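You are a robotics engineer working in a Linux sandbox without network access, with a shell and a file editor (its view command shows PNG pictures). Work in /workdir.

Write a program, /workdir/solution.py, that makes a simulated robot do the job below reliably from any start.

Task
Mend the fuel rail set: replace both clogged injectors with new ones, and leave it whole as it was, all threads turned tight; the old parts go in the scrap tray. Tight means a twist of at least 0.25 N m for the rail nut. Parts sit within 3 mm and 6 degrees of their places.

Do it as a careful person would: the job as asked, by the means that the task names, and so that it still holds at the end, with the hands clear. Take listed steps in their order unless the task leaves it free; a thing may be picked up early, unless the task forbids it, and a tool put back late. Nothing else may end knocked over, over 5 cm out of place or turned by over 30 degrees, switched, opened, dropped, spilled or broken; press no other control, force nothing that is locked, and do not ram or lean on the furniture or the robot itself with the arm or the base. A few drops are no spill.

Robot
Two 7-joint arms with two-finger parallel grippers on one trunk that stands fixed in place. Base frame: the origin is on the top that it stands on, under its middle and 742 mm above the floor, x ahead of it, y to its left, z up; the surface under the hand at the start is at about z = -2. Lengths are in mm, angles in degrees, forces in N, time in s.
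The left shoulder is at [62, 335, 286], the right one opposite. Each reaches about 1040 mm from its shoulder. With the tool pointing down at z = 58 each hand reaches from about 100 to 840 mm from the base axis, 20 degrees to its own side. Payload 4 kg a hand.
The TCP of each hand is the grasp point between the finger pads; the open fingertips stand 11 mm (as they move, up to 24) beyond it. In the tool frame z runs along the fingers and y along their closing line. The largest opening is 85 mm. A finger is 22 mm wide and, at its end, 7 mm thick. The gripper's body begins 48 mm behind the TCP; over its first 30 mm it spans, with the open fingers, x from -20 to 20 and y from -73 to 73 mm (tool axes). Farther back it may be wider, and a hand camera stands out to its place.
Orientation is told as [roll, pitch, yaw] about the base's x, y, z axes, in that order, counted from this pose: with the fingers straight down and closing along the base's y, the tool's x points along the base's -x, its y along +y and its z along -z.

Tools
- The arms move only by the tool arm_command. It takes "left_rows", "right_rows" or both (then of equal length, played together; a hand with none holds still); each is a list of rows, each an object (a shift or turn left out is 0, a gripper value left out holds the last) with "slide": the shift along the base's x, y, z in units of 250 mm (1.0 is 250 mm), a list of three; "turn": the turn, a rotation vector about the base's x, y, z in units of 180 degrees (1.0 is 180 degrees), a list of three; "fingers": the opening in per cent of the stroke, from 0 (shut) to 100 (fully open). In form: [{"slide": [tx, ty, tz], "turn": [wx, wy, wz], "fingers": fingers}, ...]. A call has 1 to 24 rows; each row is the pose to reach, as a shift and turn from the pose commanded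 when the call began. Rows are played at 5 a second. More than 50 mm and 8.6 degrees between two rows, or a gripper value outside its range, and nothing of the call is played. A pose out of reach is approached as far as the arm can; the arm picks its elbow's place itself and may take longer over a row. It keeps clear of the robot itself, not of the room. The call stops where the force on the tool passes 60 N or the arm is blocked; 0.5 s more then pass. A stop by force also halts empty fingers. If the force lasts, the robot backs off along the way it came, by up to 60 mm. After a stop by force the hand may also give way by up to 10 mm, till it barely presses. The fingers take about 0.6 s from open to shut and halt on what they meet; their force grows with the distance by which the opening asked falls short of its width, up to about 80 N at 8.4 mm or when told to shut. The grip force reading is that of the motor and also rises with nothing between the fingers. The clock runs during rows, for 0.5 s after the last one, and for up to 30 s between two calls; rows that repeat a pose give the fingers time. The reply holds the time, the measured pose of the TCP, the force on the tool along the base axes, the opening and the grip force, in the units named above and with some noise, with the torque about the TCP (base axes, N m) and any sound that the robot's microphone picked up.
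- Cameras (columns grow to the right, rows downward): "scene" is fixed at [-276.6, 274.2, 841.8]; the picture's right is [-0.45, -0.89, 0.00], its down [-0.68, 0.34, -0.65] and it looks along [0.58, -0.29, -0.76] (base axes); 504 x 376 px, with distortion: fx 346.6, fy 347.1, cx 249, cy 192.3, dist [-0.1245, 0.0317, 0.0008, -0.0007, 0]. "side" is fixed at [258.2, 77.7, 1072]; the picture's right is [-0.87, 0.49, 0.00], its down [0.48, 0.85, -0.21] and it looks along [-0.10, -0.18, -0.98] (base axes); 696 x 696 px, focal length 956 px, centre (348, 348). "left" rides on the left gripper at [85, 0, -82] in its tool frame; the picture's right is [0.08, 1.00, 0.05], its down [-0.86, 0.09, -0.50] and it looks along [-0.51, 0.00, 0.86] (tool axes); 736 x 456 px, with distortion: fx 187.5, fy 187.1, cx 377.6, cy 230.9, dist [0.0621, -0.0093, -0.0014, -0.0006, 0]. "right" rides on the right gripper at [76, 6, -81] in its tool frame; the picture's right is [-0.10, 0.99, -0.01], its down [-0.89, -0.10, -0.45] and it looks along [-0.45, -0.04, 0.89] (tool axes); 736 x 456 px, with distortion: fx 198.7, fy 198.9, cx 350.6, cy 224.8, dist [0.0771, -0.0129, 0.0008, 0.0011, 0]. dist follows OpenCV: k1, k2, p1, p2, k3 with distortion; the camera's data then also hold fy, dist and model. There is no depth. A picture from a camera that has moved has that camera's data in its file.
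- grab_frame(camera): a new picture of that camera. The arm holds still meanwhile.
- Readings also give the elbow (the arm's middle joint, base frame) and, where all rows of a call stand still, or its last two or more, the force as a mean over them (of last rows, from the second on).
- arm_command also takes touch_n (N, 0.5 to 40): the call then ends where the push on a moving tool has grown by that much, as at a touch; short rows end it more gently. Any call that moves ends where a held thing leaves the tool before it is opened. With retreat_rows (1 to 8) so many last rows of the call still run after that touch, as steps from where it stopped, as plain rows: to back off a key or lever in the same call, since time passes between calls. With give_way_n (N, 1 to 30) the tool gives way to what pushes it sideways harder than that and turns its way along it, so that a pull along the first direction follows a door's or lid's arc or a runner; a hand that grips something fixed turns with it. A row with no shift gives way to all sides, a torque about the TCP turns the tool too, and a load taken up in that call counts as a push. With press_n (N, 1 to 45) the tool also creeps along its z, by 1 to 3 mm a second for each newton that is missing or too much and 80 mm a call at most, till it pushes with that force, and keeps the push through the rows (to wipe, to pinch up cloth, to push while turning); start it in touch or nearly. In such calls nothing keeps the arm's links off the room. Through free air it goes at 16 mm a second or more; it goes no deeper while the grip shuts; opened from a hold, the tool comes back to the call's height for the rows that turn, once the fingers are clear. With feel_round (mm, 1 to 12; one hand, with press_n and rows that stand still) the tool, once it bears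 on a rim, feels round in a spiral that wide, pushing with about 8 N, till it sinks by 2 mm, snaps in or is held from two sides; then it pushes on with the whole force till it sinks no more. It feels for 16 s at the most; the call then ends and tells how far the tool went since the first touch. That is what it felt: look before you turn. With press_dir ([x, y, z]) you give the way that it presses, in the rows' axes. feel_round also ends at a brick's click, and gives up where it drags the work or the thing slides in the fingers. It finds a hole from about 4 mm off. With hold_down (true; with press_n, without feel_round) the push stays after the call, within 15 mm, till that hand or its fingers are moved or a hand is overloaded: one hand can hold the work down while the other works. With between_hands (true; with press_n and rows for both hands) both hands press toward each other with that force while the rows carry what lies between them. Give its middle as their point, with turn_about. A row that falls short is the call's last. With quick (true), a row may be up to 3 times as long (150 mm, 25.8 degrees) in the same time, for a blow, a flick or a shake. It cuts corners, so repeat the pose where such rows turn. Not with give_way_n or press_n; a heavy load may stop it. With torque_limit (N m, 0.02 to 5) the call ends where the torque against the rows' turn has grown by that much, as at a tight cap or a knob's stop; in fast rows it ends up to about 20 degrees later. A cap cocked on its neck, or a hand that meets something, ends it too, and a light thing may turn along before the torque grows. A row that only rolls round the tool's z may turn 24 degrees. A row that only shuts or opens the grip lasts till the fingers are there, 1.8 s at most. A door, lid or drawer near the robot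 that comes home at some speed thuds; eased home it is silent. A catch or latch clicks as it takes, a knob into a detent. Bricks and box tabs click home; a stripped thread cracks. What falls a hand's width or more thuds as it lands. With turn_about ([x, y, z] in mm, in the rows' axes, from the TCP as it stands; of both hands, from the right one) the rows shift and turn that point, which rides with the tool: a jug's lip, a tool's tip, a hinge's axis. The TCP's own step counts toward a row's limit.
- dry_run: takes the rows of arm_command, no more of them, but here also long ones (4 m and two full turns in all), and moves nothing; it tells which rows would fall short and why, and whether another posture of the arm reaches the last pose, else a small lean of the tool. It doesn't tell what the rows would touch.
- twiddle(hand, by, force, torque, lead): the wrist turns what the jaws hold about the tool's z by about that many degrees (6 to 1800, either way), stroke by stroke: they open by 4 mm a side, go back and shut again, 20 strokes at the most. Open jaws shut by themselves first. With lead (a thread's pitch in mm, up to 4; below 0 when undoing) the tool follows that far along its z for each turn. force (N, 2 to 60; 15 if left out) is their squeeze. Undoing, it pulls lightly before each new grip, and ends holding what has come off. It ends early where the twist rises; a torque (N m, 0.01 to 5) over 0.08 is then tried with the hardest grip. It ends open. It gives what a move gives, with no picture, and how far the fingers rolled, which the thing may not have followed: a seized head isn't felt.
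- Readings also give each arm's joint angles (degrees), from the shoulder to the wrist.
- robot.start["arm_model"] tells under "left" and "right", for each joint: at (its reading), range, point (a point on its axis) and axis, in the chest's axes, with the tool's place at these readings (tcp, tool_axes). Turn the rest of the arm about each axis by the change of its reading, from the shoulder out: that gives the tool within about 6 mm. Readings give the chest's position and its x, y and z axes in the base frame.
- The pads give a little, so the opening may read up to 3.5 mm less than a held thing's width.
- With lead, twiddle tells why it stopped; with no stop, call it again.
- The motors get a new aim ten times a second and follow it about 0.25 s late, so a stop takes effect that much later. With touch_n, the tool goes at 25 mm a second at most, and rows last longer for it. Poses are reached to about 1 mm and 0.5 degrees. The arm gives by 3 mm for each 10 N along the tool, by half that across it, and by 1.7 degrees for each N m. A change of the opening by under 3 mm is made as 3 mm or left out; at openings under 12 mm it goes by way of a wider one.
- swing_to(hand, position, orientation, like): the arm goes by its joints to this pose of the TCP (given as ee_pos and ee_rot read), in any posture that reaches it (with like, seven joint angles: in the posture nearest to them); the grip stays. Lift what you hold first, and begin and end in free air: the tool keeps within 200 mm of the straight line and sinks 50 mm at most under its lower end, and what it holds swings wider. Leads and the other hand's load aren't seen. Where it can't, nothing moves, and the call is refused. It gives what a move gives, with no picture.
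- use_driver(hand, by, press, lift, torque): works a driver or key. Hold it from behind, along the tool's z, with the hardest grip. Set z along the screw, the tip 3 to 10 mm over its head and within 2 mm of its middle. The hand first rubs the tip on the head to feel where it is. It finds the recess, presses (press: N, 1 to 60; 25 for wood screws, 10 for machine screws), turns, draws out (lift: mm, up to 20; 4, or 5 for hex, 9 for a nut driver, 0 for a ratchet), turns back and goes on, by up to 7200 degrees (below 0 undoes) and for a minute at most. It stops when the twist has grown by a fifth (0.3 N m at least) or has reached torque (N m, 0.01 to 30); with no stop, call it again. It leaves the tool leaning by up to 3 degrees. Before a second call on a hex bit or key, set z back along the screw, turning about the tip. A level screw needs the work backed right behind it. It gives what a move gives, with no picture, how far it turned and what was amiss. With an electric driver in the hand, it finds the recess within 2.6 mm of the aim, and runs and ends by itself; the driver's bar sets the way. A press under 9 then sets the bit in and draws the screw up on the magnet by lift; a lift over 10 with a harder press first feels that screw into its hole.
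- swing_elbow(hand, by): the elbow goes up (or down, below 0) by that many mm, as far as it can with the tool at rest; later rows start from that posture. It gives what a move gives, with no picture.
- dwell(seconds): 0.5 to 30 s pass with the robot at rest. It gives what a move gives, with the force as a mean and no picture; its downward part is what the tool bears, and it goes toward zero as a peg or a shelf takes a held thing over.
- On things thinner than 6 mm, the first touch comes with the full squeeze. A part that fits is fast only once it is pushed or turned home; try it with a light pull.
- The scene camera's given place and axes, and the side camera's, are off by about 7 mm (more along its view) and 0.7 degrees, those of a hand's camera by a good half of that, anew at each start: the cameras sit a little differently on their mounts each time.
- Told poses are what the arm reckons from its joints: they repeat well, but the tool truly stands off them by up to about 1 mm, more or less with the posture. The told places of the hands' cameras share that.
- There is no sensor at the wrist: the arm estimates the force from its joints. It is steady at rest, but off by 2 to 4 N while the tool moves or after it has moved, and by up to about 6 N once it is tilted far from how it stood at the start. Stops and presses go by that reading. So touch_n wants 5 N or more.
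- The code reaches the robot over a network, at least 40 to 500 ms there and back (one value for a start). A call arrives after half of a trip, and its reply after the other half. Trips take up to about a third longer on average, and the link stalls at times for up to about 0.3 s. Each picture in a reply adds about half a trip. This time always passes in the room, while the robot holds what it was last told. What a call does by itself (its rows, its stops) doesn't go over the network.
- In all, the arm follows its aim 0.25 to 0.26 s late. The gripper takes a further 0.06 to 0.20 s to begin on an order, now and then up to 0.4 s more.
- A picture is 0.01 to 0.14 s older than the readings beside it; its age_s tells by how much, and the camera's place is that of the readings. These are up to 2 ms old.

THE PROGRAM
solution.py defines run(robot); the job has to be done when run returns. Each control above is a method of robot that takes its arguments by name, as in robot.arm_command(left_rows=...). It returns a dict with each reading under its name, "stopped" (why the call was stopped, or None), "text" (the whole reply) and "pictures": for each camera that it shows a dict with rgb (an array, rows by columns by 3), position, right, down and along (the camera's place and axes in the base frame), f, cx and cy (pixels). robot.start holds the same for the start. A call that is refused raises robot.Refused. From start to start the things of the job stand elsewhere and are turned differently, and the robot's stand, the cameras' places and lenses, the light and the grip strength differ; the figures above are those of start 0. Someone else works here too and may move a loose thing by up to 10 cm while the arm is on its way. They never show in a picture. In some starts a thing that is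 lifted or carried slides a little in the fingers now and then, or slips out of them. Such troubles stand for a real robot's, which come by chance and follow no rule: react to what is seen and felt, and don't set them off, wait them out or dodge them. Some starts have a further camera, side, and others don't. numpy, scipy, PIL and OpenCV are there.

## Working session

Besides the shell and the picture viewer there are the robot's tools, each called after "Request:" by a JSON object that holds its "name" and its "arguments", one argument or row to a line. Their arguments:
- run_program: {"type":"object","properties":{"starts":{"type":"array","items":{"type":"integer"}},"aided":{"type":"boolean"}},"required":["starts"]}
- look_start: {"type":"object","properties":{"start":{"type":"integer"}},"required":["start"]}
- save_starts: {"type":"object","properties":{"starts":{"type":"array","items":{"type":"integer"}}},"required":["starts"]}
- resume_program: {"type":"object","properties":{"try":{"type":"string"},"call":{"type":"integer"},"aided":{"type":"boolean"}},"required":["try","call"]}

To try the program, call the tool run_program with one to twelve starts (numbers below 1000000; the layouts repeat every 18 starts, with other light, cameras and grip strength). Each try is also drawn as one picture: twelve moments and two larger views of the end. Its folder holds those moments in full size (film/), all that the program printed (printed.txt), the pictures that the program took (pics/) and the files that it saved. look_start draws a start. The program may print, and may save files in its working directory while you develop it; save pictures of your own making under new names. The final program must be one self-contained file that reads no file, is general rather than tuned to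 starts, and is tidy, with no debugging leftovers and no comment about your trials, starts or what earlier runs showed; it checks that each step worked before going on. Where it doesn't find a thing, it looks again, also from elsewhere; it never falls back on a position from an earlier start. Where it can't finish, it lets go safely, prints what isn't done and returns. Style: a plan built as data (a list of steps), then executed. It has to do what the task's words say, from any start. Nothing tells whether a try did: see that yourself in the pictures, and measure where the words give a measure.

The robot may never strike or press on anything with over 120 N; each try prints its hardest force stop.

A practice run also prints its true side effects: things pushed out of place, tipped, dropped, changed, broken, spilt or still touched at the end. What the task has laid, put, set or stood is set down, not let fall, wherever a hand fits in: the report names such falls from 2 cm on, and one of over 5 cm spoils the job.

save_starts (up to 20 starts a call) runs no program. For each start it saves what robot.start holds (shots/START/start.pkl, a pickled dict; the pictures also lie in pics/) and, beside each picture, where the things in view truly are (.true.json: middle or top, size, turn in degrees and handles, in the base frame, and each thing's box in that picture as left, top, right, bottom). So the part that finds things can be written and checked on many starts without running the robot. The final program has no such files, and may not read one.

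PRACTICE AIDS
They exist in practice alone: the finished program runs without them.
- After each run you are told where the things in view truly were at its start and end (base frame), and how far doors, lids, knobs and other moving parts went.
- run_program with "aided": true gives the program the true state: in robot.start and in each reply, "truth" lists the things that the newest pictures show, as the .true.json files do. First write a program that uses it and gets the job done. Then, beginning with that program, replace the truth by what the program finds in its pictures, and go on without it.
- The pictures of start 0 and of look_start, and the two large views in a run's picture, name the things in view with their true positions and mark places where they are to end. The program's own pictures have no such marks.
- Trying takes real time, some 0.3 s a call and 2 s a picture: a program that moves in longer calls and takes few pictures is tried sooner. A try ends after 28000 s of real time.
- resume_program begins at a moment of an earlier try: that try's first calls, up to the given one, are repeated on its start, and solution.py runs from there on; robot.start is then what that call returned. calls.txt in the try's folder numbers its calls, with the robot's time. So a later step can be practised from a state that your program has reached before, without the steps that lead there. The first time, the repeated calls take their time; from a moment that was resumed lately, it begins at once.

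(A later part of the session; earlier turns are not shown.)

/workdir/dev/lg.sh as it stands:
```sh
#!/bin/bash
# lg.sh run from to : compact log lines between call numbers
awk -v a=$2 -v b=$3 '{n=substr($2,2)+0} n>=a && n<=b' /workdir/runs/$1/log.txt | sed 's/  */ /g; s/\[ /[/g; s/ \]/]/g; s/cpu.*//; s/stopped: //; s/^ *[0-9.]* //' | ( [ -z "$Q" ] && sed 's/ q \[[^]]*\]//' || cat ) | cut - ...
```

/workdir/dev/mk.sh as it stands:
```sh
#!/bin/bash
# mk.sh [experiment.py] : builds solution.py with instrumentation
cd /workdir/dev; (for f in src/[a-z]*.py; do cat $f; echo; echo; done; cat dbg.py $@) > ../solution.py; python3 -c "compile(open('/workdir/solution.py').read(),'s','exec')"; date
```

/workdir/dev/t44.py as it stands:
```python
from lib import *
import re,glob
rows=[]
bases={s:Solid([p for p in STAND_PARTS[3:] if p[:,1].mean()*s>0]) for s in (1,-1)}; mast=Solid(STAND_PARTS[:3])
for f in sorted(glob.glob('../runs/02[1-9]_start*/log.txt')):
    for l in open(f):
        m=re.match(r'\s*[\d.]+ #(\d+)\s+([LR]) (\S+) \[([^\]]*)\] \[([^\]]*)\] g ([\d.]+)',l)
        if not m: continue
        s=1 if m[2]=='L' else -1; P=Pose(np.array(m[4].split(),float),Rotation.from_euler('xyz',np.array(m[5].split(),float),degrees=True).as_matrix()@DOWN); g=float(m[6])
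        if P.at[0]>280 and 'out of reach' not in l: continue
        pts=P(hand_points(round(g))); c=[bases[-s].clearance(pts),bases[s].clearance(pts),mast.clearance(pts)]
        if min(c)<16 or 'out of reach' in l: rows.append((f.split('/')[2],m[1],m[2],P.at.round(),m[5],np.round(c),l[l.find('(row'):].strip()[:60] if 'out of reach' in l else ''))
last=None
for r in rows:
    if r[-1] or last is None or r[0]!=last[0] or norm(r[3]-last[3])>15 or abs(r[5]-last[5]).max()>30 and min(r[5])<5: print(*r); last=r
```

```bash
cd /workdir/dev; grep -c "out of reach" ../runs/02[689]_start*/log.txt | grep -v ":0"; sed -i "s/'out of reach'/'would meet'/g" t44.py; python3 t44.py | cut -c1-150 | awk 'NR<=60'
```

```text
../runs/026_start72/log.txt:4
../runs/026_start73/log.txt:1
../runs/026_start74/log.txt:7
../runs/026_start75/log.txt:2
../runs/026_start76/log.txt:1
../runs/026_start77/log.txt:2
../runs/026_start78/log.txt:5
../runs/026_start79/log.txt:4
../runs/026_start80/log.txt:1
../runs/026_start81/log.txt:5
../runs/028_start82/log.txt:4
../runs/028_start83/log.txt:5
../runs/028_start84/log.txt:4
../runs/028_start85/log.txt:1
../runs/028_start86/log.txt:6
../runs/028_start87/log.txt:5
../runs/028_start88/log.txt:4
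../runs/028_start89/log.txt:6
../runs/028_start90/log.txt:2
../runs/028_start91/log.txt:5
../runs/028_start92/log.txt:2
../runs/028_start99/log.txt:24
../runs/029_start67/log.txt:1
../runs/029_start68/log.txt:4
../runs/029_start69/log.txt:2
../runs/029_start70/log.txt:5
../runs/029_start71/log.txt:5
../runs/029_start86/log.txt:4
../runs/029_start91/log.txt:7
../runs/029_start93/log.txt:2
../runs/029_start94/log.txt:7
../runs/029_start99/log.txt:1
021_start36 371 R [ 53. 201.  66.]   0.2   0.8 165.5 [10. 60. 60.] 
021_start36 373 R [ 53. 201.  45.]  -0.1   1.5 164.5 [10. 60. 60.] 
021_start36 374 R [ 53. 201.  25.]  -0.1   1.5 164.5 [11. 60. 60.] 
021_start36 376 R [ 54. 201.  56.]  -0.1   1.5 164.5 [11. 60. 60.] 
021_start37 34 R [198. 236. 171.]  -0.1   0.  -63.7 [ 8. 60. 60.] 
021_start37 44 R [198. 232. 146.]   0.   -0.1 -64.  [ 8. 60. 60.] 
021_start37 110 R [198. 233. 176.]  -0.3   0.  -63.8 [ 8. 60. 60.] 
021_start37 487 R [198. 233. 150.]   0.2  -0.2 -63.7 [ 7. 60. 60.] 
021_start37 555 R [198. 233. 170.]   0.1   0.1 -63.8 [ 9. 60. 60.] 
021_start39 248 L [171.  36.  23.]   0.  -12.5  53.7 [60. 60. 15.] 
021_start40 296 R [ 95. 234.  85.]  -9.4 -14.   66.1 [14. 60. 50.] 
021_start40 297 R [ 99. 237.  67.]  -9.4 -14.   66.1 [13. 60. 55.] 
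021_start40 304 R [115. 236.  30.]   -9.4   12.6 -119.1 [15. 60. 60.] 
021_start40 306 R [115. 236.  59.]   -9.4   12.6 -119.1 [15. 60. 60.] 
021_start40 484 R [193. 208. 174.]   0.3   0.  -18.9 [12. 60. 60.] 
021_start40 490 R [194. 209. 147.]   0.1   0.3 -18.7 [13. 60. 60.] 
021_start40 522 R [195. 208. 180.]  -0.1  -0.3 -43.1 [ 9. 60. 60.] 
021_start47 312 R [103. 221.  58.]   0.2   0.3 157.8 [13. 60. 60.] 
021_start47 314 R [102. 220.  38.]   0.1   0.2 158.7 [13. 60. 60.] 
021_start47 315 R [102. 220.  18.]   0.1   0.2 158.7 [12. 60. 60.] 
021_start47 317 R [102. 220.  48.]   0.1   0.2 158.7 [13. 60. 60.] 
021_start47 318 R [102. 220. 198.]   0.1   0.2 158.7 [11. 60. 60.] 
021_start53 262 L [ 96. -23.  42.]  -0.2 -12.1 147.  [60. 60. 15.] 
021_start53 263 L [ 93. -21.  22.]  -0.2 -12.1 147.  [60. 60. 12.] 
021_start53 265 L [ 93. -21.  52.]  -0.2 -12.1 147.  [60. 60. 12.] 
022_start40 70 R [194. 209. 150.]   0.4  -0.2 -43.8 [ 8. 60. 60.] 
023_start37 34 R [197. 235. 171.]   0.2   0.  -63.6 [ 7. 60. 60.] 
023_start37 44 R [198. 233. 145.]   0.    0.1 -63.9 [ 8. 60. 60.] 
023_start37 110 R [198. 233. 176.]   0.1   0.  -64.1 [ 9. 60. 60.] 
023_start37 465 R [198. 232. 153.]  -0.1   0.  -63.8 [ 9. 60. 60.] 
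023_start37 533 R [199. 234. 169.]  -0.1  -0.2 -63.7 [ 9. 60. 60.] 
023_start37 538 R [198. 233. 144.]  -0.1  -0.1 -63.8 [ 8. 60. 60.] 
023_start37 550 R [199. 232. 170.]   0.2   0.  -63.9 [ 9. 60. 60.] 
023_start40 314 R [116. 240.  30.]   -9.2   13.8 -117.9 [13. 60. 60.] 
023_start40 316 R [116. 239.  59.]   -9.2   13.8 -117.9 [13. 60. 60.] 
023_start42 313 R [77. 85. 59.]   -0.2    0.2 -137.6 [60. 60. 15.] 
023_start42 316 R [77. 86. 38.]    0.2    0.3 -137.6 [60. 60. 16.] 
023_start43 318 R [176. 197.  67.]   0.    2.8 -61.6 [ 9. 60. 60.] 
023_start43 320 R [175. 199.  46.]   0.1   1.3 -61.8 [ 5. 60. 60.] 
023_start43 321 R [175. 199.  27.]   0.1   1.3 -61.8 [ 6. 60. 60.] 
023_start43 323 R [175. 199.  57.]   0.2   1.4 -61.8 [ 5. 60. 60.] 
023_start43 341 R [114.  50.  61.]    0.1   -0.1 -105.  [60. 60. 13.] 
023_start43 343 R [115.  50.  40.]   -0.1   -0.5 -105.  [60. 60. 14.] 
023_start43 344 R [115.  50.  21.]   -0.2   -0.5 -105.  [60. 60. 14.] 
023_start43 346 R [115.  50.  50.]   -0.1   -0.5 -105.  [60. 60. 14.] 
023_start47 255 R [103. 220.  57.]   0.2   0.2 157.6 [14. 60. 60.] 
023_start47 257 R [102. 220.  38.]   0.    0.3 158.1 [13. 60. 60.] 
023_start47 259 R [102. 220.  17.]   0.    0.3 158.1 [12. 60. 60.] 
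023_start47 261 R [102. 221.  47.]  -0.1  -0.1 158.2 [14. 60. 60.] 
023_start47 262 R [103. 220. 138.]  -0.1  -0.1 158.2 [14. 60. 60.] 
024_start54 311 R [ 57. 199.  64.]   0.1  -0.6 163.1 [12. 60. 60.] 
024_start54 313 R [ 54. 200.  45.]  -0.2   0.7 163.  [11. 60. 60.] 
024_start54 315 R [ 54. 200.  25.]   0.1   1.1 162.6 [12. 60. 60.] 
024_start54 317 R [ 54. 199.  55.]   0.    1.1 162.6 [12. 60. 60.] 
024_start54 977 R [185. 249.  64.] -0.2 -0.1  5.4 [ 5. 60. 60.] 
024_start54 979 R [184. 250.  44.] -0.3  0.3 11.2 [ 7. 60. 60.] 
024_start54 980 R [184. 250.  25.] -0.3  0.2 11.2 [ 8. 60. 60.] 
024_start54 983 R [183. 250.  55.] -0.1  0.1 11.2 [ 7. 60. 60.] 
024_start55 34 R [197. 230. 174.]   0.1  -0.4 -63.4 [ 6. 60. 60.] 
024_start55 44 R [197. 232. 145.]   0.3   0.  -64.1 [ 8. 60. 60.] 
```

```bash
cd /workdir/dev; grep -h "out of reach" ../runs/029_start70/log.txt | cut -c1-330; python3 t44.py | grep "would\|029_start94\|026_start76" | cut -c1-170
```

```text
 458.8 #202    L ease_posture<travel<travel [261.4  49.6 172.6] [-0.1  0.  81.3] g 25.6 F [0 1 0] T 0.15 q [ 44  16 -13 116   5  48  40] left hand out of reach, approached as far as the arm can: row 1
 527.2 #238    R ease_posture<travel<travel [158.2 126.1  63.3] [ 0.  -0.2 15. ] g 31.6 F [ 0  0 -1] T 0.07 q [ 66  40 -17 101  17  41 102] right hand out of reach, approached as far as the arm can: row 1
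 649.8 #308    R ease_posture<travel<travel [161.4  -2.7 348.1] [-43.3  55.  -89.7] g 19.9 F [0 3 1] T 0.36 q [  0  19 -31 116 -51  82 107] right hand out of reach, approached as far as the arm can: row 1
 712.7 #351    L ease_posture<travel<travel [469.  475.4  94.4] [ 0.  -0.2 89.8] g 84.8 F [0 1 0] T 0.05 q [ -8  33  16 107 -13  42 122] left hand out of reach, approached as far as the arm can: row 1
 776.0 #394    L ease_posture<travel<travel [469.2 315.9  77.8] [  0.   -0.1 -90. ] g 84.8 F [ 0  1 -1] T 0.24 q [ 16  33  20 112 -18  38 -74] left hand out of reach, approached as far as the arm can: row 1
026_start76 370 R [115. 234.  60.]   -9.4   12.8 -118.  [15. 60. 60.] 
026_start76 510 R [194. 208. 182.]  -0.2   0.2 -64.  [11. 60. 60.] 
026_start76 515 R [193. 209. 156.]  -0.2   0.1 -63.9 [10. 60. 60.] 
026_start76 567 R [194. 209. 175.]  -0.1   0.  -63.8 [10. 60. 60.] 
026_start76 572 R [194. 208. 151.]  -0.1  -0.1 -63.6 [10. 60. 60.] 
026_start76 585 R [194. 209. 175.]   0.1   0.  -63.7 [10. 60. 60.] 
029_start94 251 R [ 81. 157.  65.]   0.1   0.9 -87.8 [ 6. 60. 60.] 
029_start94 253 R [ 80. 157.  45.]  -0.3   1.2 -88.3 [ 7. 60. 60.] 
029_start94 254 R [ 80. 158.  25.]  -0.3   1.2 -88.3 [ 7. 60. 60.] 
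029_start94 256 R [ 80. 158.  55.]  -0.3   1.2 -88.3 [ 6. 60. 60.] 
029_start94 321 R [ 34. 245.  64.]   0.1 -12.1  65.  [12. 60. 48.] 
029_start94 322 R [ 36. 248.  55.]   0.1 -12.1  65.  [ 9. 60. 51.] (row 1: the arm would meet the robot's body;
029_start94 324 R [ 33. 241.  85.]  -0.4 -12.   65.1 [14. 60. 49.] 
029_start94 393 R [130. -53.  26.]    0.   -13.  -114.8 [60. 60. 16.] 
029_start94 525 R [194. 209. 183.]  -0.2  -0.3 -64.  [10. 60. 60.] 
029_start94 530 R [193. 209. 156.]   0.2   0.  -63.7 [ 9. 60. 60.] 
029_start94 589 R [193. 208. 175.]  -0.1   0.1 -63.7 [10. 60. 60.] 
029_start94 595 R [193. 209. 150.]  -0.1   0.1 -63.9 [10. 60. 60.] 
029_start94 614 R [194. 209. 175.]   0.    0.  -63.8 [10. 60. 60.] 
```

```bash
cd /workdir/dev; ./mk.sh; awk 'length>120' src/*.py | head; wc -l ../solution.py
```

```text
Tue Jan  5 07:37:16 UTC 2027
2330 ../solution.py
```

Request:
{"name": "run_program", "arguments": {
  "starts": [99,117,109,95,96,97,98,100,101,102,103,104]
}}

```text
start 99: the program ran to its end; ended at 1868 s after 855 calls; force stops 0; side effects: none; picture: runs/030_start99/film.png
truly, at the start (base frame, mm): fuel rail middle [235.0, 112.0, 108.0], turned -95.0 degrees; port injector middle [153.0, 315.0, 1.0], turned -81.0 degrees; port injector middle [233.0, 146.0, 65.0], turned -95.0 degrees; port injector middle [416.0, 293.0, 1.0], turned -54.0 degrees; port injector middle [221.0, 11.0, 65.0], turned -95.0 degrees; rail nut middle [248.0, 260.0, 123.0], turned -95.0 degrees; rail nut middle [222.0, -36.0, 125.0], turned -95.0 degrees; clogged injector middle [227.0, 79.0, 65.0], turned -95.0 degrees; clogged injector middle [239.0, 213.0, 65.0], turned -95.0 degrees; scrap tray inside top [192.0, -180.0, -3.0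], turned 91.0 degrees; leaflet middle [496.0, 4.0, 129.0], turned -106.0 degrees
truly, at the end (base frame, mm): fuel rail middle [236.0, 112.0, 107.0], turned -95.0 degrees; port injector middle [239.0, 213.0, 65.0], turned -96.0 degrees; port injector middle [233.0, 146.0, 65.0], turned -95.0 degrees; port injector middle [227.0, 79.0, 65.0], turned -95.0 degrees; port injector middle [221.0, 11.0, 65.0], turned -95.0 degrees; rail nut middle [248.0, 260.0, 123.0], turned -36.0 degrees; rail nut middle [222.0, -36.0, 123.0], turned 50.0 degrees; clogged injector middle [184.0, -150.0, 5.0], turned 44.0 degrees; clogged injector middle [207.0, -228.0, 10.0], turned -77.0 degrees; scrap tray inside top [192.0, -180.0, -3.0], turned 91.0 degrees
Trouble in the step 'take off the first rail nut': the nut slipped out of the left hand.
Trouble in the step 'fit the first new injector': the injector slipped out of the right hand.
Trouble in the step 'fit the first new injector': the injector slipped out of the right hand.
Trouble in the step 'fit the second new injector': the injector slipped out of the right hand.
The fuel rail set is mended.

start 117: the program ran to its end; ended at 1499 s after 635 calls; force stops 0; side effects: none; picture: runs/030_start117/film.png
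truly, at the start (base frame, mm): fuel rail middle [235.0, 112.0, 108.0], turned -95.0 degrees; port injector middle [154.0, 316.0, 1.0], turned -79.0 degrees; port injector middle [233.0, 146.0, 65.0], turned -95.0 degrees; port injector middle [415.0, 294.0, 1.0], turned -52.0 degrees; port injector middle [221.0, 12.0, 65.0], turned -95.0 degrees; rail nut middle [248.0, 260.0, 123.0], turned -95.0 degrees; rail nut middle [222.0, -36.0, 125.0], turned -95.0 degrees; clogged injector middle [227.0, 79.0, 65.0], turned -95.0 degrees; clogged injector middle [239.0, 213.0, 65.0], turned -95.0 degrees; scrap tray inside top [192.0, -180.0, -3.0], turned 91.0 degrees; leaflet middle [496.0, 4.0, 129.0], turned -106.0 degrees; scrap tray middle [192.0, -180.0, 11.0], turned -89.0 degrees
truly, at the end (base frame, mm): fuel rail middle [235.0, 112.0, 108.0], turned -95.0 degrees; port injector middle [239.0, 213.0, 65.0], turned -95.0 degrees; port injector middle [233.0, 146.0, 65.0], turned -95.0 degrees; port injector middle [227.0, 79.0, 65.0], turned -95.0 degrees; port injector middle [221.0, 12.0, 65.0], turned -95.0 degrees; rail nut middle [248.0, 260.0, 123.0], turned -33.0 degrees; rail nut middle [222.0, -36.0, 123.0], turned 50.0 degrees; clogged injector middle [197.0, -138.0, 7.0], turned 96.0 degrees; clogged injector middle [206.0, -204.0, 5.0], turned 107.0 degrees; scrap tray inside top [192.0, -180.0, -3.0], turned 91.0 degrees
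The fuel rail set is mended.

start 109: the program ran to its end; ended at 1792 s after 874 calls; force stops 0; side effects: none; picture: runs/030_start109/film.png
truly, at the start (base frame, mm): fuel rail middle [214.0, 83.0, 107.0], turned -84.0 degrees; port injector middle [151.0, 167.0, -1.0], turned 64.0 degrees; port injector middle [206.0, 117.0, 63.0], turned -84.0 degrees; port injector middle [295.0, 259.0, -1.0], turned 100.0 degrees; port injector middle [221.0, -19.0, 63.0], turned -84.0 degrees; rail nut middle [197.0, 232.0, 125.0], turned -16.0 degrees; rail nut middle [231.0, -66.0, 123.0], turned 34.0 degrees; clogged injector middle [198.0, 185.0, 63.0], turned -84.0 degrees; clogged injector middle [213.0, 49.0, 63.0], turned -84.0 degrees; scrap tray inside top [255.0, -200.0, -6.0], turned 111.0 degrees; leaflet middle [501.0, 135.0, 121.0], turned -74.0 degrees; scrap tray middle [255.0, -200.0, 8.0], turned -69.0 degrees
truly, at the end (base frame, mm): fuel rail middle [214.0, 84.0, 107.0], turned -84.0 degrees; port injector middle [213.0, 49.0, 63.0], turned -84.0 degrees; port injector middle [206.0, 117.0, 63.0], turned -84.0 degrees; port injector middle [198.0, 185.0, 63.0], turned -84.0 degrees; port injector middle [221.0, -19.0, 63.0], turned -84.0 degrees; rail nut middle [197.0, 232.0, 122.0], turned 79.0 degrees; rail nut middle [231.0, -66.0, 122.0], turned -170.0 degrees; clogged injector middle [243.0, -227.0, 3.0], turned 116.0 degrees; clogged injector middle [226.0, -164.0, 4.0], turned 138.0 degrees; scrap tray inside top [251.0, -203.0, -6.0], turned 109.0 degrees
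Trouble in the step 'fit the first new injector': the injector is no longer where it was.
Trouble in the step 'fit the first new injector': the injector slipped out of the left hand.
Trouble in the step 'screw the first rail nut on tight': the nut slipped out of the right hand.
Trouble in the step 'screw the second rail nut on tight': the nut slipped out of the right hand.
The fuel rail set is mended.

start 95: the program ran to its end; ended at 1436 s after 648 calls; force stops 0; side effects: none; picture: runs/030_start95/film.png
truly, at the start (base frame, mm): fuel rail middle [284.0, 93.0, 110.0], turned -90.0 degrees; port injector middle [199.0, 7.0, 5.0], turned -135.0 degrees; port injector middle [279.0, 127.0, 68.0], turned -90.0 degrees; port injector middle [280.0, 60.0, 68.0], turned -90.0 degrees; port injector middle [198.0, 400.0, 5.0], turned 61.0 degrees; rail nut middle [284.0, 240.0, 125.0], turned -90.0 degrees; rail nut middle [284.0, -53.0, 127.0], turned -80.0 degrees; clogged injector middle [279.0, 194.0, 68.0], turned -90.0 degrees; clogged injector middle [280.0, -7.0, 68.0], turned -90.0 degrees; scrap tray inside top [292.0, -177.0, 1.0], turned 100.0 degrees; scrap tray middle [292.0, -177.0, 15.0], turned -80.0 degrees; leaflet middle [568.0, 124.0, 124.0], turned -100.0 degrees
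truly, at the end (base frame, mm): fuel rail middle [284.0, 94.0, 110.0], turned -90.0 degrees; port injector middle [280.0, -7.0, 68.0], turned -90.0 degrees; port injector middle [279.0, 127.0, 68.0], turned -90.0 degrees; port injector middle [280.0, 60.0, 68.0], turned -90.0 degrees; port injector middle [279.0, 194.0, 68.0], turned -93.0 degrees; rail nut middle [284.0, 240.0, 125.0], turned 62.0 degrees; rail nut middle [284.0, -53.0, 125.0], turned -18.0 degrees; clogged injector middle [274.0, -144.0, 9.0], turned -80.0 degrees; clogged injector middle [299.0, -190.0, 9.0], turned 68.0 degrees; scrap tray inside top [292.0, -177.0, 1.0], turned 100.0 degrees
A rail nut is down, but the pads slip on it below 0.3 N m; it may not be tight.
A rail nut is down, but the pads slip on it below 0.3 N m; it may not be tight.
The fuel rail set is mended.

start 96: the program ran to its end; ended at 1299 s after 575 calls; force stops 0; side effects: none; picture: runs/030_start96/film.png
truly, at the start (base frame, mm): fuel rail middle [274.0, 70.0, 116.0], turned -83.0 degrees; port injector middle [88.0, 174.0, 3.0], turned -41.0 degrees; port injector middle [168.0, 49.0, 2.0], turned -43.0 degrees; port injector middle [274.0, 33.0, 70.0], turned -83.0 degrees; port injector middle [283.0, -39.0, 70.0], turned -83.0 degrees; rail nut middle [255.0, 228.0, 133.0], turned 71.0 degrees; rail nut middle [294.0, -88.0, 135.0], turned 139.0 degrees; clogged injector middle [265.0, 105.0, 70.0], turned -83.0 degrees; clogged injector middle [256.0, 177.0, 70.0], turned -83.0 degrees; scrap tray inside top [319.0, -214.0, -3.0], turned 89.0 degrees; leaflet middle [545.0, 180.0, 129.0], turned -83.0 degrees; scrap tray middle [319.0, -214.0, 11.0], turned -91.0 degrees
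truly, at the end (base frame, mm): fuel rail middle [275.0, 69.0, 116.0], turned -83.0 degrees; port injector middle [265.0, 105.0, 70.0], turned -82.0 degrees; port injector middle [256.0, 177.0, 70.0], turned -85.0 degrees; port injector middle [274.0, 33.0, 70.0], turned -83.0 degrees; port injector middle [283.0, -39.0, 70.0], turned -83.0 degrees; rail nut middle [255.0, 228.0, 133.0], turned 24.0 degrees; rail nut middle [294.0, -88.0, 133.0], turned 95.0 degrees; clogged injector middle [340.0, -242.0, 6.0], turned 126.0 degrees; clogged injector middle [285.0, -173.0, 6.0], turned 129.0 degrees; scrap tray inside top [319.0, -214.0, -3.0], turned 89.0 degrees
The fuel rail set is mended.

start 97: the program ran to its end; ended at 1397 s after 672 calls; force stops 0; side effects: none; picture: runs/030_start97/film.png
truly, at the start (base frame, mm): fuel rail middle [266.0, 42.0, 108.0], turned -78.0 degrees; port injector middle [347.0, 341.0, 3.0], turned -165.0 degrees; port injector middle [254.0, 74.0, 66.0], turned -78.0 degrees; port injector middle [185.0, 173.0, 7.0], turned -153.0 degrees; port injector middle [283.0, -57.0, 66.0], turned -78.0 degrees; rail nut middle [234.0, 186.0, 124.0], turned -78.0 degrees; rail nut middle [298.0, -102.0, 127.0], turned 47.0 degrees; clogged injector middle [269.0, 8.0, 66.0], turned -78.0 degrees; clogged injector middle [240.0, 139.0, 66.0], turned -78.0 degrees; scrap tray inside top [311.0, -264.0, -2.0], turned 88.0 degrees; leaflet middle [498.0, 63.0, 120.0], turned -73.0 degrees; scrap tray middle [311.0, -264.0, 12.0], turned -92.0 degrees
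truly, at the end (base frame, mm): fuel rail middle [266.0, 43.0, 108.0], turned -78.0 degrees; port injector middle [240.0, 140.0, 66.0], turned -79.0 degrees; port injector middle [254.0, 74.0, 66.0], turned -78.0 degrees; port injector middle [269.0, 8.0, 66.0], turned -75.0 degrees; port injector middle [283.0, -57.0, 66.0], turned -78.0 degrees; rail nut middle [234.0, 186.0, 124.0], turned -136.0 degrees; rail nut middle [298.0, -102.0, 124.0], turned -28.0 degrees; clogged injector middle [334.0, -293.0, 7.0], turned 118.0 degrees; clogged injector middle [300.0, -258.0, 7.0], turned 150.0 degrees; scrap tray inside top [311.0, -264.0, -2.0], turned 88.0 degrees
The fuel rail set is mended.

start 98: the program ran to its end; ended at 1409 s after 687 calls; force stops 0; side effects: none; picture: runs/030_start98/film.png
truly, at the start (base frame, mm): fuel rail middle [306.0, -95.0, 109.0], turned -90.0 degrees; port injector middle [301.0, 6.0, 66.0], turned -90.0 degrees; port injector middle [301.0, -61.0, 66.0], turned -90.0 degrees; port injector middle [286.0, 106.0, 3.0], turned 136.0 degrees; port injector middle [312.0, 273.0, 3.0], turned -70.0 degrees; rail nut middle [305.0, 52.0, 126.0], turned -16.0 degrees; rail nut middle [307.0, -242.0, 124.0], turned -90.0 degrees; clogged injector middle [301.0, -129.0, 66.0], turned -90.0 degrees; clogged injector middle [302.0, -196.0, 66.0], turned -90.0 degrees; scrap tray inside top [294.0, -371.0, -2.0], turned 88.0 degrees; leaflet middle [577.0, -152.0, 137.0], turned -88.0 degrees; scrap tray middle [294.0, -371.0, 11.0], turned -92.0 degrees
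truly, at the end (base frame, mm): fuel rail middle [306.0, -95.0, 108.0], turned -90.0 degrees; port injector middle [301.0, 6.0, 66.0], turned -90.0 degrees; port injector middle [301.0, -61.0, 66.0], turned -90.0 degrees; port injector middle [302.0, -196.0, 66.0], turned -88.0 degrees; port injector middle [301.0, -129.0, 66.0], turned -90.0 degrees; rail nut middle [305.0, 52.0, 124.0], turned -92.0 degrees; rail nut middle [307.0, -242.0, 124.0], turned -49.0 degrees; clogged injector middle [281.0, -365.0, 7.0], turned 75.0 degrees; clogged injector middle [311.0, -400.0, 7.0], turned 113.0 degrees; scrap tray inside top [294.0, -371.0, -2.0], turned 88.0 degrees; scrap tray middle [294.0, -371.0, 11.0], turned -92.0 degrees
The fuel rail set is mended.

start 100: the program ran to its end; ended at 1387 s after 584 calls; force stops 0; side effects: none; picture: runs/030_start100/film.png
truly, at the start (base frame, mm): fuel rail middle [273.0, -94.0, 113.0], turned -101.0 degrees; port injector middle [287.0, 6.0, 71.0], turned -101.0 degrees; port injector middle [274.0, -60.0, 71.0], turned -101.0 degrees; port injector middle [141.0, -7.0, 8.0], turned -69.0 degrees; port injector middle [422.0, 133.0, 10.0], turned -1.0 degrees; rail nut middle [300.0, 50.0, 129.0], turned -101.0 degrees; rail nut middle [245.0, -238.0, 129.0], turned -101.0 degrees; clogged injector middle [262.0, -126.0, 71.0], turned -101.0 degrees; clogged injector middle [249.0, -191.0, 71.0], turned -101.0 degrees; scrap tray inside top [194.0, -382.0, 4.0], turned 83.0 degrees; leaflet middle [577.0, -71.0, 142.0], turned -100.0 degrees; scrap tray middle [194.0, -382.0, 18.0], turned -97.0 degrees
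truly, at the end (base frame, mm): fuel rail middle [273.0, -94.0, 113.0], turned -101.0 degrees; port injector middle [287.0, 6.0, 71.0], turned -101.0 degrees; port injector middle [274.0, -60.0, 71.0], turned -101.0 degrees; port injector middle [262.0, -126.0, 71.0], turned -101.0 degrees; port injector middle [249.0, -191.0, 71.0], turned -101.0 degrees; rail nut middle [300.0, 50.0, 129.0], turned -89.0 degrees; rail nut middle [245.0, -238.0, 129.0], turned 75.0 degrees; clogged injector middle [198.0, -369.0, 13.0], turned 34.0 degrees; clogged injector middle [193.0, -423.0, 13.0], turned 58.0 degrees; scrap tray inside top [194.0, -382.0, 4.0], turned 83.0 degrees; scrap tray middle [194.0, -382.0, 18.0], turned -97.0 degrees
The fuel rail set is mended.

start 101: the program ran to its end; ended at 1003 s after 496 calls; force stops 0; side effects: none; picture: runs/030_start101/film.png
truly, at the start (base frame, mm): fuel rail middle [282.0, -42.0, 121.0], turned -89.0 degrees; port injector middle [125.0, 218.0, 1.0], turned 68.0 degrees; port injector middle [277.0, -4.0, 73.0], turned -89.0 degrees; port injector middle [277.0, -81.0, 73.0], turned -89.0 degrees; port injector middle [409.0, 114.0, 5.0], turned -126.0 degrees; rail nut middle [280.0, 125.0, 139.0], turned -89.0 degrees; rail nut middle [284.0, -210.0, 139.0], turned 84.0 degrees; clogged injector middle [276.0, 72.0, 73.0], turned -89.0 degrees; clogged injector middle [278.0, -157.0, 73.0], turned -89.0 degrees; scrap tray inside top [154.0, -76.0, -4.0], turned -180.0 degrees; leaflet middle [573.0, -48.0, 114.0], turned -87.0 degrees; scrap tray middle [154.0, -76.0, 10.0], turned 0.0 degrees
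truly, at the end (base frame, mm): fuel rail middle [445.0, -475.0, 16.0], turned -165.0 degrees; port injector middle [276.0, 72.0, 73.0], turned -92.0 degrees; port injector middle [277.0, -4.0, 73.0], turned -89.0 degrees; port injector middle [277.0, -81.0, 73.0], turned -89.0 degrees; port injector middle [90.0, 19.0, 1.0], turned -114.0 degrees; rail nut middle [571.0, 426.0, -1.0], turned -91.0 degrees; rail nut middle [470.0, -375.0, -1.0], turned -40.0 degrees; clogged injector middle [116.0, -105.0, 5.0], turned 3.0 degrees; clogged injector middle [197.0, -76.0, 5.0], turned 176.0 degrees; scrap tray inside top [154.0, -77.0, -4.0], turned -180.0 degrees
Trouble in the step 'take off the first rail nut': the nut slipped out of the left hand.
Trouble in the step 'fit the second new injector': the fingers did not shut on the injector.
Trouble in the step 'fit the second new injector': the injector slipped out of the right hand.
Trouble in the step 'fit the second new injector': there is no pose with room enough.
Trouble in the step 'fit the second new injector': there is no pose with room enough.
Trouble in the step 'fit the second new injector': there is no pose with room enough.
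Trouble in the step 'fit the second new injector': there is no pose with room enough.
Trouble in the step 'fit the second new injector': the fingers met something on their way to the injector.
Trouble in the step 'fit the second new injector': there is no pose with room enough.
Not done: fit the second new injector; put the rail back; screw the first rail nut on tight; screw the second rail nut on tight.

start 102: the program ran to its end; ended at 1431 s after 695 calls; force stops 0; side effects: none; picture: runs/030_start102/film.png
truly, at the start (base frame, mm): fuel rail middle [284.0, 51.0, 110.0], turned -97.0 degrees; port injector middle [293.0, 153.0, 68.0], turned -97.0 degrees; port injector middle [224.0, 383.0, 4.0], turned 68.0 degrees; port injector middle [275.0, 18.0, 68.0], turned -97.0 degrees; port injector middle [155.0, 93.0, 5.0], turned 32.0 degrees; rail nut middle [303.0, 199.0, 126.0], turned -97.0 degrees; rail nut middle [265.0, -97.0, 126.0], turned -97.0 degrees; clogged injector middle [284.0, 86.0, 68.0], turned -97.0 degrees; clogged injector middle [266.0, -49.0, 68.0], turned -97.0 degrees; scrap tray inside top [238.0, -247.0, -1.0], turned 96.0 degrees; leaflet middle [580.0, 136.0, 133.0], turned -91.0 degrees
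truly, at the end (base frame, mm): fuel rail middle [284.0, 51.0, 110.0], turned -97.0 degrees; port injector middle [293.0, 153.0, 68.0], turned -97.0 degrees; port injector middle [284.0, 86.0, 68.0], turned -98.0 degrees; port injector middle [275.0, 18.0, 68.0], turned -97.0 degrees; port injector middle [266.0, -49.0, 68.0], turned -96.0 degrees; rail nut middle [303.0, 199.0, 126.0], turned -133.0 degrees; rail nut middle [265.0, -97.0, 126.0], turned -93.0 degrees; clogged injector middle [210.0, -244.0, 8.0], turned 145.0 degrees; clogged injector middle [248.0, -253.0, 8.0], turned 131.0 degrees; scrap tray inside top [238.0, -247.0, -1.0], turned 96.0 degrees
Trouble in the step 'fit the second new injector': the fingers did not shut on the injector.
The fuel rail set is mended.

start 103: the program ran to its end; ended at 1549 s after 740 calls; force stops 0; side effects: none; picture: runs/030_start103/film.png
truly, at the start (base frame, mm): fuel rail middle [272.0, 64.0, 115.0], turned -93.0 degrees; port injector middle [272.0, 169.0, 71.0], turned -93.0 degrees; port injector middle [323.0, 132.0, 28.0], turned 129.0 degrees; port injector middle [265.0, 30.0, 71.0], turned -93.0 degrees; port injector middle [363.0, 241.0, 6.0], turned 141.0 degrees; rail nut middle [280.0, 217.0, 133.0], turned -170.0 degrees; rail nut middle [264.0, -88.0, 131.0], turned -93.0 degrees; clogged injector middle [269.0, 99.0, 71.0], turned -93.0 degrees; clogged injector middle [262.0, -40.0, 71.0], turned -93.0 degrees; scrap tray inside top [236.0, -234.0, 1.0], turned 88.0 degrees; leaflet middle [540.0, 55.0, 127.0], turned -102.0 degrees; scrap tray middle [236.0, -234.0, 16.0], turned -92.0 degrees
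truly, at the end (base frame, mm): fuel rail middle [272.0, 65.0, 115.0], turned -93.0 degrees; port injector middle [272.0, 169.0, 71.0], turned -93.0 degrees; port injector middle [269.0, 99.0, 71.0], turned -92.0 degrees; port injector middle [265.0, 30.0, 71.0], turned -93.0 degrees; port injector middle [262.0, -40.0, 71.0], turned -94.0 degrees; rail nut middle [280.0, 217.0, 131.0], turned 74.0 degrees; rail nut middle [264.0, -88.0, 131.0], turned 99.0 degrees; clogged injector middle [230.0, -185.0, 10.0], turned 116.0 degrees; clogged injector middle [240.0, -251.0, 12.0], turned -52.0 degrees; scrap tray inside top [235.0, -232.0, 1.0], turned 88.0 degrees
Trouble in the step 'scrap the second clogged injector': the injector slipped out of the left hand.
Trouble in the step 'fit the second new injector': the injector slipped out of the left hand.
Trouble in the step 'fit the second new injector': the injector slipped out of the right hand.
Trouble in the step 'put the rail back': the rail is not down on its posts.
The fuel rail set is mended.

start 104: the program ran to its end; ended at 1662 s after 681 calls; force stops 0; side effects: none; picture: runs/030_start104/film.png
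truly, at the start (base frame, mm): fuel rail middle [252.0, -80.0, 121.0], turned -55.0 degrees; port injector middle [92.0, 240.0, 6.0], turned 29.0 degrees; port injector middle [49.0, 174.0, 6.0], turned -100.0 degrees; port injector middle [269.0, -113.0, 74.0], turned -55.0 degrees; port injector middle [311.0, -174.0, 74.0], turned -55.0 degrees; rail nut middle [158.0, 54.0, 139.0], turned 108.0 degrees; rail nut middle [345.0, -213.0, 138.0], turned -55.0 degrees; clogged injector middle [226.0, -52.0, 74.0], turned -55.0 degrees; clogged injector middle [183.0, 9.0, 74.0], turned -55.0 degrees; scrap tray inside top [372.0, -332.0, -2.0], turned -72.0 degrees; leaflet middle [401.0, 161.0, 127.0], turned -55.0 degrees; scrap tray middle [372.0, -332.0, 11.0], turned 108.0 degrees
truly, at the end (base frame, mm): fuel rail middle [251.0, -80.0, 121.0], turned -55.0 degrees; port injector middle [226.0, -52.0, 74.0], turned -56.0 degrees; port injector middle [183.0, 9.0, 74.0], turned -55.0 degrees; port injector middle [269.0, -113.0, 74.0], turned -55.0 degrees; port injector middle [311.0, -174.0, 74.0], turned -55.0 degrees; rail nut middle [158.0, 54.0, 138.0], turned -91.0 degrees; rail nut middle [345.0, -213.0, 138.0], turned 147.0 degrees; clogged injector middle [346.0, -300.0, 8.0], turned 147.0 degrees; clogged injector middle [410.0, -375.0, 8.0], turned 130.0 degrees; scrap tray inside top [372.0, -332.0, -2.0], turned -72.0 degrees; scrap tray middle [372.0, -332.0, 11.0], turned 108.0 degrees
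The fuel rail set is mended.
```

```bash
cd /workdir/dev; for s in 99 109 101 102 103; do echo == $s; grep -B1 "PRINT Trouble" ../runs/030_start$s/log.txt | grep -v "^--" | sed 's/  */ /g; s/ q \[[^]]*\]//; s/PRINT Trouble in the step//' | cut -c1-200; done
```

```text
== 99
 259.0 #101 L follow<travel<travel [444.8 450.8 58. ] [ 0. -0.2 -71.5] g 0.0 F [ 0 1 -1] T 0.06 stopped in row 11 (left hand): the held thing left the tool; the commanded pose is now the measured one
 259.0 #101  'take off the first rail nut': the nut slipped out of the left hand.
 764.1 #351 R follow<travel<travel [161. 121.8 250.2] [ -20.9 -0.1 -121.6] g 0.0 F [-1 -1 0] T -0.1 heard: thud stopped in row 21 (right hand): the held thing left the tool; the commanded pose is now 
 764.1 #351  'fit the first new injector': the injector slipped out of the right hand.
 844.1 #386 R follow<travel<travel [109.5 76.2 110.7] [ 0.1 0.3 -99. ] g 0.0 F [ 2 -1 -2] T -0.05 stopped in row 13 (right hand): the held thing left the tool; the commanded pose is now the measured o
 844.1 #386  'fit the first new injector': the injector slipped out of the right hand.
1100.9 #516 R follow<travel<travel [ 97.4 87.3 276.9] [ -34.8 -6.7 -158. ] g 0.0 F [-1 0 1] T -0.13 heard: thud stopped in row 13 (right hand): the held thing left the tool; the commanded pose is now 
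1100.9 #516  'fit the second new injector': the injector slipped out of the right hand.
== 109
 624.6 #307 SEE injector fit match 0.00 [ 387. -103.6 -2.1] yaw 155.5 tilt 88.5 cpu 0.0
 624.6 #307  'fit the first new injector': the injector is no longer where it was.
 694.3 #340 L follow<travel<travel [257.9 -93.1 197.8] [ -3.4 -26.9 -7. ] g 0.0 F [1 2 0] T -0.38 heard: thud stopped in row 8 (left hand): the held thing left the tool; the commanded pose is now the 
 694.3 #340  'fit the first new injector': the injector slipped out of the left hand.
1069.6 #559 R follow<travel<travel [ 308.2 -154.9 189.8] [ 0. 0.3 -164.9] g 0.0 F [-1 -1 0] T 0.04 heard: thud stopped in row 8 (right hand): the held thing left the tool; the commanded pose is now th
1069.6 #559  'screw the first rail nut on tight': the nut slipped out of the right hand.
1462.3 #739 R shift<lift<pick_up [ 520.2 -198.5 47.5] [ 0.1 0.1 179.9] g 0.0 F [ 0 1 -1] T -0.04 stopped in row 15 (right hand): the held thing left the tool; the commanded pose is now the measured on
1462.3 #739  'screw the second rail nut on tight': the nut slipped out of the right hand.
== 101
 258.7 #105 L follow<travel<travel [470.2 275.5 82. ] [ -0.3 0.2 -93.5] g 0.0 F [0 2 0] T 0.0 heard: thud stopped in row 11 (left hand): the held thing left the tool; the commanded pose is now the mea
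 258.7 #105  'take off the first rail nut': the nut slipped out of the left hand.
 863.4 #413 L set_gap<close_on<hand_over [177.4 138.5 368.3] [ 31. 40.2 117.5] g 0.0 F [-2 4 2] T 0.42
 863.4 #413  'fit the second new injector': the fingers did not shut on the injector.
 881.4 #422 R follow<travel<travel [117.7 91.3 208.5] [ -15.5 -51.3 -160.9] g 0.0 F [ 1 -2 -2] T -0.32 heard: thud stopped in row 16 (right hand): the held thing left the tool; the commanded pose is n
 881.4 #422  'fit the second new injector': the injector slipped out of the right hand.
 909.2 #439 SEE injector find match 0.87 [89.8 19.6 0.9] yaw -118.8 tilt 87.0 cpu 0.8
 909.2 #439  'fit the second new injector': there is no pose with room enough.
 920.8 #447 SEE injector find match 0.83 [89.3 20.1 -0.1] yaw -117.3 tilt 88.1 cpu 0.7
 920.8 #447  'fit the second new injector': there is no pose with room enough.
 933.9 #455 SEE injector find match 0.84 [90.4 19.8 1.1] yaw -111.0 tilt 89.7 cpu 0.8
 933.9 #455  'fit the second new injector': there is no pose with room enough.
 955.0 #466 SEE injector find match 0.77 [91. 19.7 -0.5] yaw -108.4 tilt 90.2 cpu 0.7
 955.0 #466  'fit the second new injector': there is no pose with room enough.
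 980.6 #482 R shift<feel<close_on [105.9 29.7 35.3] [ 0.1 1.3 -160.6] g 25.5 F [ 1 -2 2] T 0.4 stopped in row 4 (right hand): the force on the tool changed by as much as was asked; the commanded pose 
 980.6 #482  'fit the second new injector': the fingers met something on their way to the injector.
 992.5 #492 SEE injector find match 0.85 [91. 20.7 -0.3] yaw -110.6 tilt 90.1 cpu 0.8
 992.5 #492  'fit the second new injector': there is no pose with room enough.
== 102
 717.5 #354 L set_gap<close_on<hand_over [145.1 54.4 390.6] [ 1.2 39. 90.6] g 0.0 F [-2 5 4] T -0.17
 717.5 #354  'fit the second new injector': the fingers did not shut on the injector.
== 103
 514.1 #232 L follow<move<scrap_injector [ 200.5 -241. 84.2] [ -0.1 -39.9 -31.5] g 0.0 F [ 0 0 -1] T 0.07 stopped in row 3 (left hand): the held thing left the tool; the commanded pose is now the meas
 514.1 #232  'scrap the second clogged injector': the injector slipped out of the left hand.
 746.1 #358 L follow<travel<travel [205.8 245.9 170.4] [ 23.8 6.1 123.1] g 0.0 F [0 0 0] T -0.16 heard: thud stopped in row 12 (left hand): the held thing left the tool; the commanded pose is now the 
 746.1 #358  'fit the second new injector': the injector slipped out of the left hand.
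 804.0 #389 R follow<travel<travel [202.1 194.9 250.3] [ -34.5 -12.7 -129.3] g 0.0 F [-3 -1 0] T -0.34 heard: thud stopped in row 16 (right hand): the held thing left the tool; the commanded pose is n
 804.0 #389  'fit the second new injector': the injector slipped out of the right hand.
 979.4 #483 L shift<press<put_back_rail [272.2 64.5 132.6] [-0.1 -0.2 87.1] g 21.3 F [ 0 -1 -2] T -0.11
 979.4 #483  'put the rail back': the rail is not down on its posts.
```

```bash
cd /workdir/dev; W=190 ./lg.sh 030_start101 396 424; echo; W=190 ./lg.sh 030_start102 340 356
```

```text
#396 view 53 right look<look<pick_up
#396 SEE injector fit match 0.75 [409.3 115.1 4.2] yaw -124.0 tilt 92.1 
#396 SEE injector fit match 0.70 [413.8 112.5 1.7] yaw -125.0 tilt 92.6 
#397 R follow<move<settle [382. 138.5 41.3] [-9.9 -23.7 -32.9] g 32.1 F [-1 -1 0] T 0.3
#398 R shift<feel<close_on [387.7 130.3 22.5] [-10. -23.7 -32.9] g 32.1 F [0 -1 0] T 0.27
#399 R set_gap<close_on<pick_up [386.9 130.9 22.8] [-10. -23.7 -32.8] g 19.5 F [1 -2 0] T 0.25
#400 R shift<lift<pick_up [387.2 131.6 53.4] [-9.7 -23.5 -32.8] g 19.2 F [1 1 -3] T 0.22
#401 R follow<move<travel [368.4 158.1 120.6] [-10. -23.7 -32.9] g 19.2 F [0 -1 -1] T 0.31
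#403 R follow<travel<travel [149.9 56.8 251.5] [-35.8 -59.2 -139.4] g 19.2 F [1 -1 -2] T -0.09
#404 R follow<travel<travel [180.4 64.2 317.8] [95.9 -37. 38.] g 19.2 F [3 -3 0] T 0.07
#405 L set_gap<travel<travel [369.9 540. 380.5] [0.1 0.2 -120.1] g 36.3 F [-2 3 0] T -0.02
#407 L follow<travel<travel [195.1 168.6 383.2] [35.1 45.2 114.6] g 36.3 F [-2 4 2] T 0.31
#408 L follow<travel<travel [191.3 157.2 374.1] [35.2 45.2 114.7] g 36.3 F [-2 5 2] T 0.68
#409 view 54 left look<look_between<hand_over
#410 view 55 right look<look_between<hand_over
#410 SEE injector fit match 0.47 [169.4 90.8 335.1] yaw -11.4 tilt 49.6 
#410 SEE injector fit match 0.35 [174.7 92.4 330.5] yaw 2.4 tilt 58.6 
#410 SEE injector fit match 0.77 [169. 99.1 339.3] yaw 6.2 tilt 49.2 
#410 SEE injector fit match 0.46 [169.3 94.3 332.5] yaw -12.8 tilt 57.5 
#410 SEE injector fit match 0.46 [169.8 90.5 335.1] yaw -8.8 tilt 49.4 
#410 SEE injector fit match 0.46 [169.5 90.8 335.2] yaw -11.4 tilt 49.4 
#410 SEE injector fit match 0.33 [174.4 92.2 330.4] yaw 0.7 tilt 59.0 
#411 L follow<move<settle [181.1 152.8 381.7] [30.9 40.2 117.5] g 36.3 F [-2 3 1] T 0.27
#412 L shift<feel<close_on [177.4 138.2 368.2] [31. 40.2 117.5] g 36.3 F [-2 4 2] T 0.41
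#413 L set_gap<close_on<hand_over [177.4 138.5 368.3] [31. 40.2 117.5] g 0.0 F [-2 4 2] T 0.42
#413 PRINT Trouble in the step 'fit the second new injector': the fingers did not shut on the injector.
#414 L set_gap<draw_back<carry_out [177.4 138.6 368.4] [31.1 40.2 117.5] g 6.0 F [-2 4 1] T 0.37
#415 L shift<draw_back<carry_out [182.8 160. 387.5] [31. 40.2 117.6] g 6.0 F [-3 2 -1] T 0.43
#416 R shift<draw_back<carry_out [180.4 64.3 347.6] [95.9 -37. 38.] g 19.2 F [3 -2 -2] T 0.15
#416 STEP fit the second new injector
#417 L follow<move<travel [188.8 182.3 407.1] [31. 40.2 117.5] g 6.0 F [-1 2 0] T 0.33
#419 L follow<travel<travel [370.1 540.3 381.] [0.1 0. -120.] g 6.0 F [-1 1 0] T -0.06
#420 L follow<travel<travel [370. 540.1 381.] [0.1 0. -120.] g 6.0 F [-1 1 0] T -0.06
#422 R follow<travel<travel [117.7 91.3 208.5] [-15.5 -51.3 -160.9] g 0.0 F [1 -2 -2] T -0.32 heard: thud stopped in row 16 (right hand): the held thing left the tool; the commanded pose is 
#422 PRINT Trouble in the step 'fit the second new injector': the injector slipped out of the right hand.
#423 R set_gap<draw_back<carry_out [117.6 91.2 208.3] [-15.5 -51.3 -160.8] g 6.0 F [1 -2 -1] T -0.2
#424 R shift<draw_back<carry_out [141.6 91. 226.6] [-15.5 -51.2 -160.8] g 6.0 F [0 -1 -1] T 0.15
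#424 STEP fit the second new injector

#340 R shift<feel<close_on [170.5 79.4 22.2] [0.2 1.3 -57.] g 29.3 F [0 -1 0] T 0.09
#341 R set_gap<close_on<pick_up [170.5 79.5 22.3] [0.2 1.3 -57.] g 18.5 F [0 -1 0] T 0.09
#342 R shift<lift<pick_up [170. 79.8 51.9] [0.2 1.3 -57.] g 18.5 F [0 -1 -2] T -0.19
#344 R follow<travel<travel [160.5 -7. 349.1] [-32.5 55.2 -90.4] g 18.5 F [-1 0 -2] T 0.05
#345 R ease_posture<travel<travel [160.2 -7. 349.1] [-32.4 55.1 -90.3] g 18.5 F [0 -1 -1] T -0.13 right hand out of reach, approached as far as the arm can: row 1
#346 L set_gap<travel<travel [369.2 540.2 379.1] [0.1 0.1 -119.9] g 36.7 F [0 1 1] T -0.11
#348 L follow<travel<travel [226.9 98.6 425.5] [-10.5 27.9 80.3] g 36.7 F [1 2 1] T -0.03
#349 L follow<travel<travel [150.2 61. 417.6] [-22.1 28.1 49.3] g 36.7 F [0 2 0] T 0.06
#350 view 42 left look<look_between<hand_over
#351 view 43 right look<look_between<hand_over
#351 SEE injector fit match 0.56 [142.3 17.5 351.] yaw -65.1 tilt 36.0 
#351 SEE injector fit match 0.30 [149.3 12.7 358.1] yaw -54.6 tilt 30.3 
#351 SEE injector fit match 0.55 [141.1 17.3 351.8] yaw -63.5 tilt 38.5 
#351 SEE injector fit match 0.60 [144.9 19.9 355.8] yaw -11.9 tilt 39.0 
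#351 SEE injector fit match 0.35 [147. 12. 357.9] yaw -64.8 tilt 32.9 
#351 SEE injector fit match 0.57 [143.2 17.9 353.9] yaw -67.3 tilt 38.5 
#351 SEE injector fit match 0.54 [142.4 17.1 349.3] yaw -65.6 tilt 32.3 
#352 L follow<move<settle [146.7 65.4 404.7] [1.1 39. 90.7] g 36.7 F [1 1 0] T -0.09
#353 L shift<feel<close_on [146.3 52.8 388.7] [1.1 39. 90.6] g 36.7 F [0 2 1] T 0.0
#354 L set_gap<close_on<hand_over [145.1 54.4 390.6] [1.2 39. 90.6] g 0.0 F [-2 5 4] T -0.17
#354 PRINT Trouble in the step 'fit the second new injector': the fingers did not shut on the injector.
#355 L set_gap<draw_back<carry_out [146.7 54.1 390.7] [1.2 39. 90.5] g 6.0 F [-2 5 5] T -0.02
#356 L shift<draw_back<carry_out [146.8 71.9 412.9] [1.1 39.1 90.5] g 6.0 F [-1 0 0] T -0.08
```

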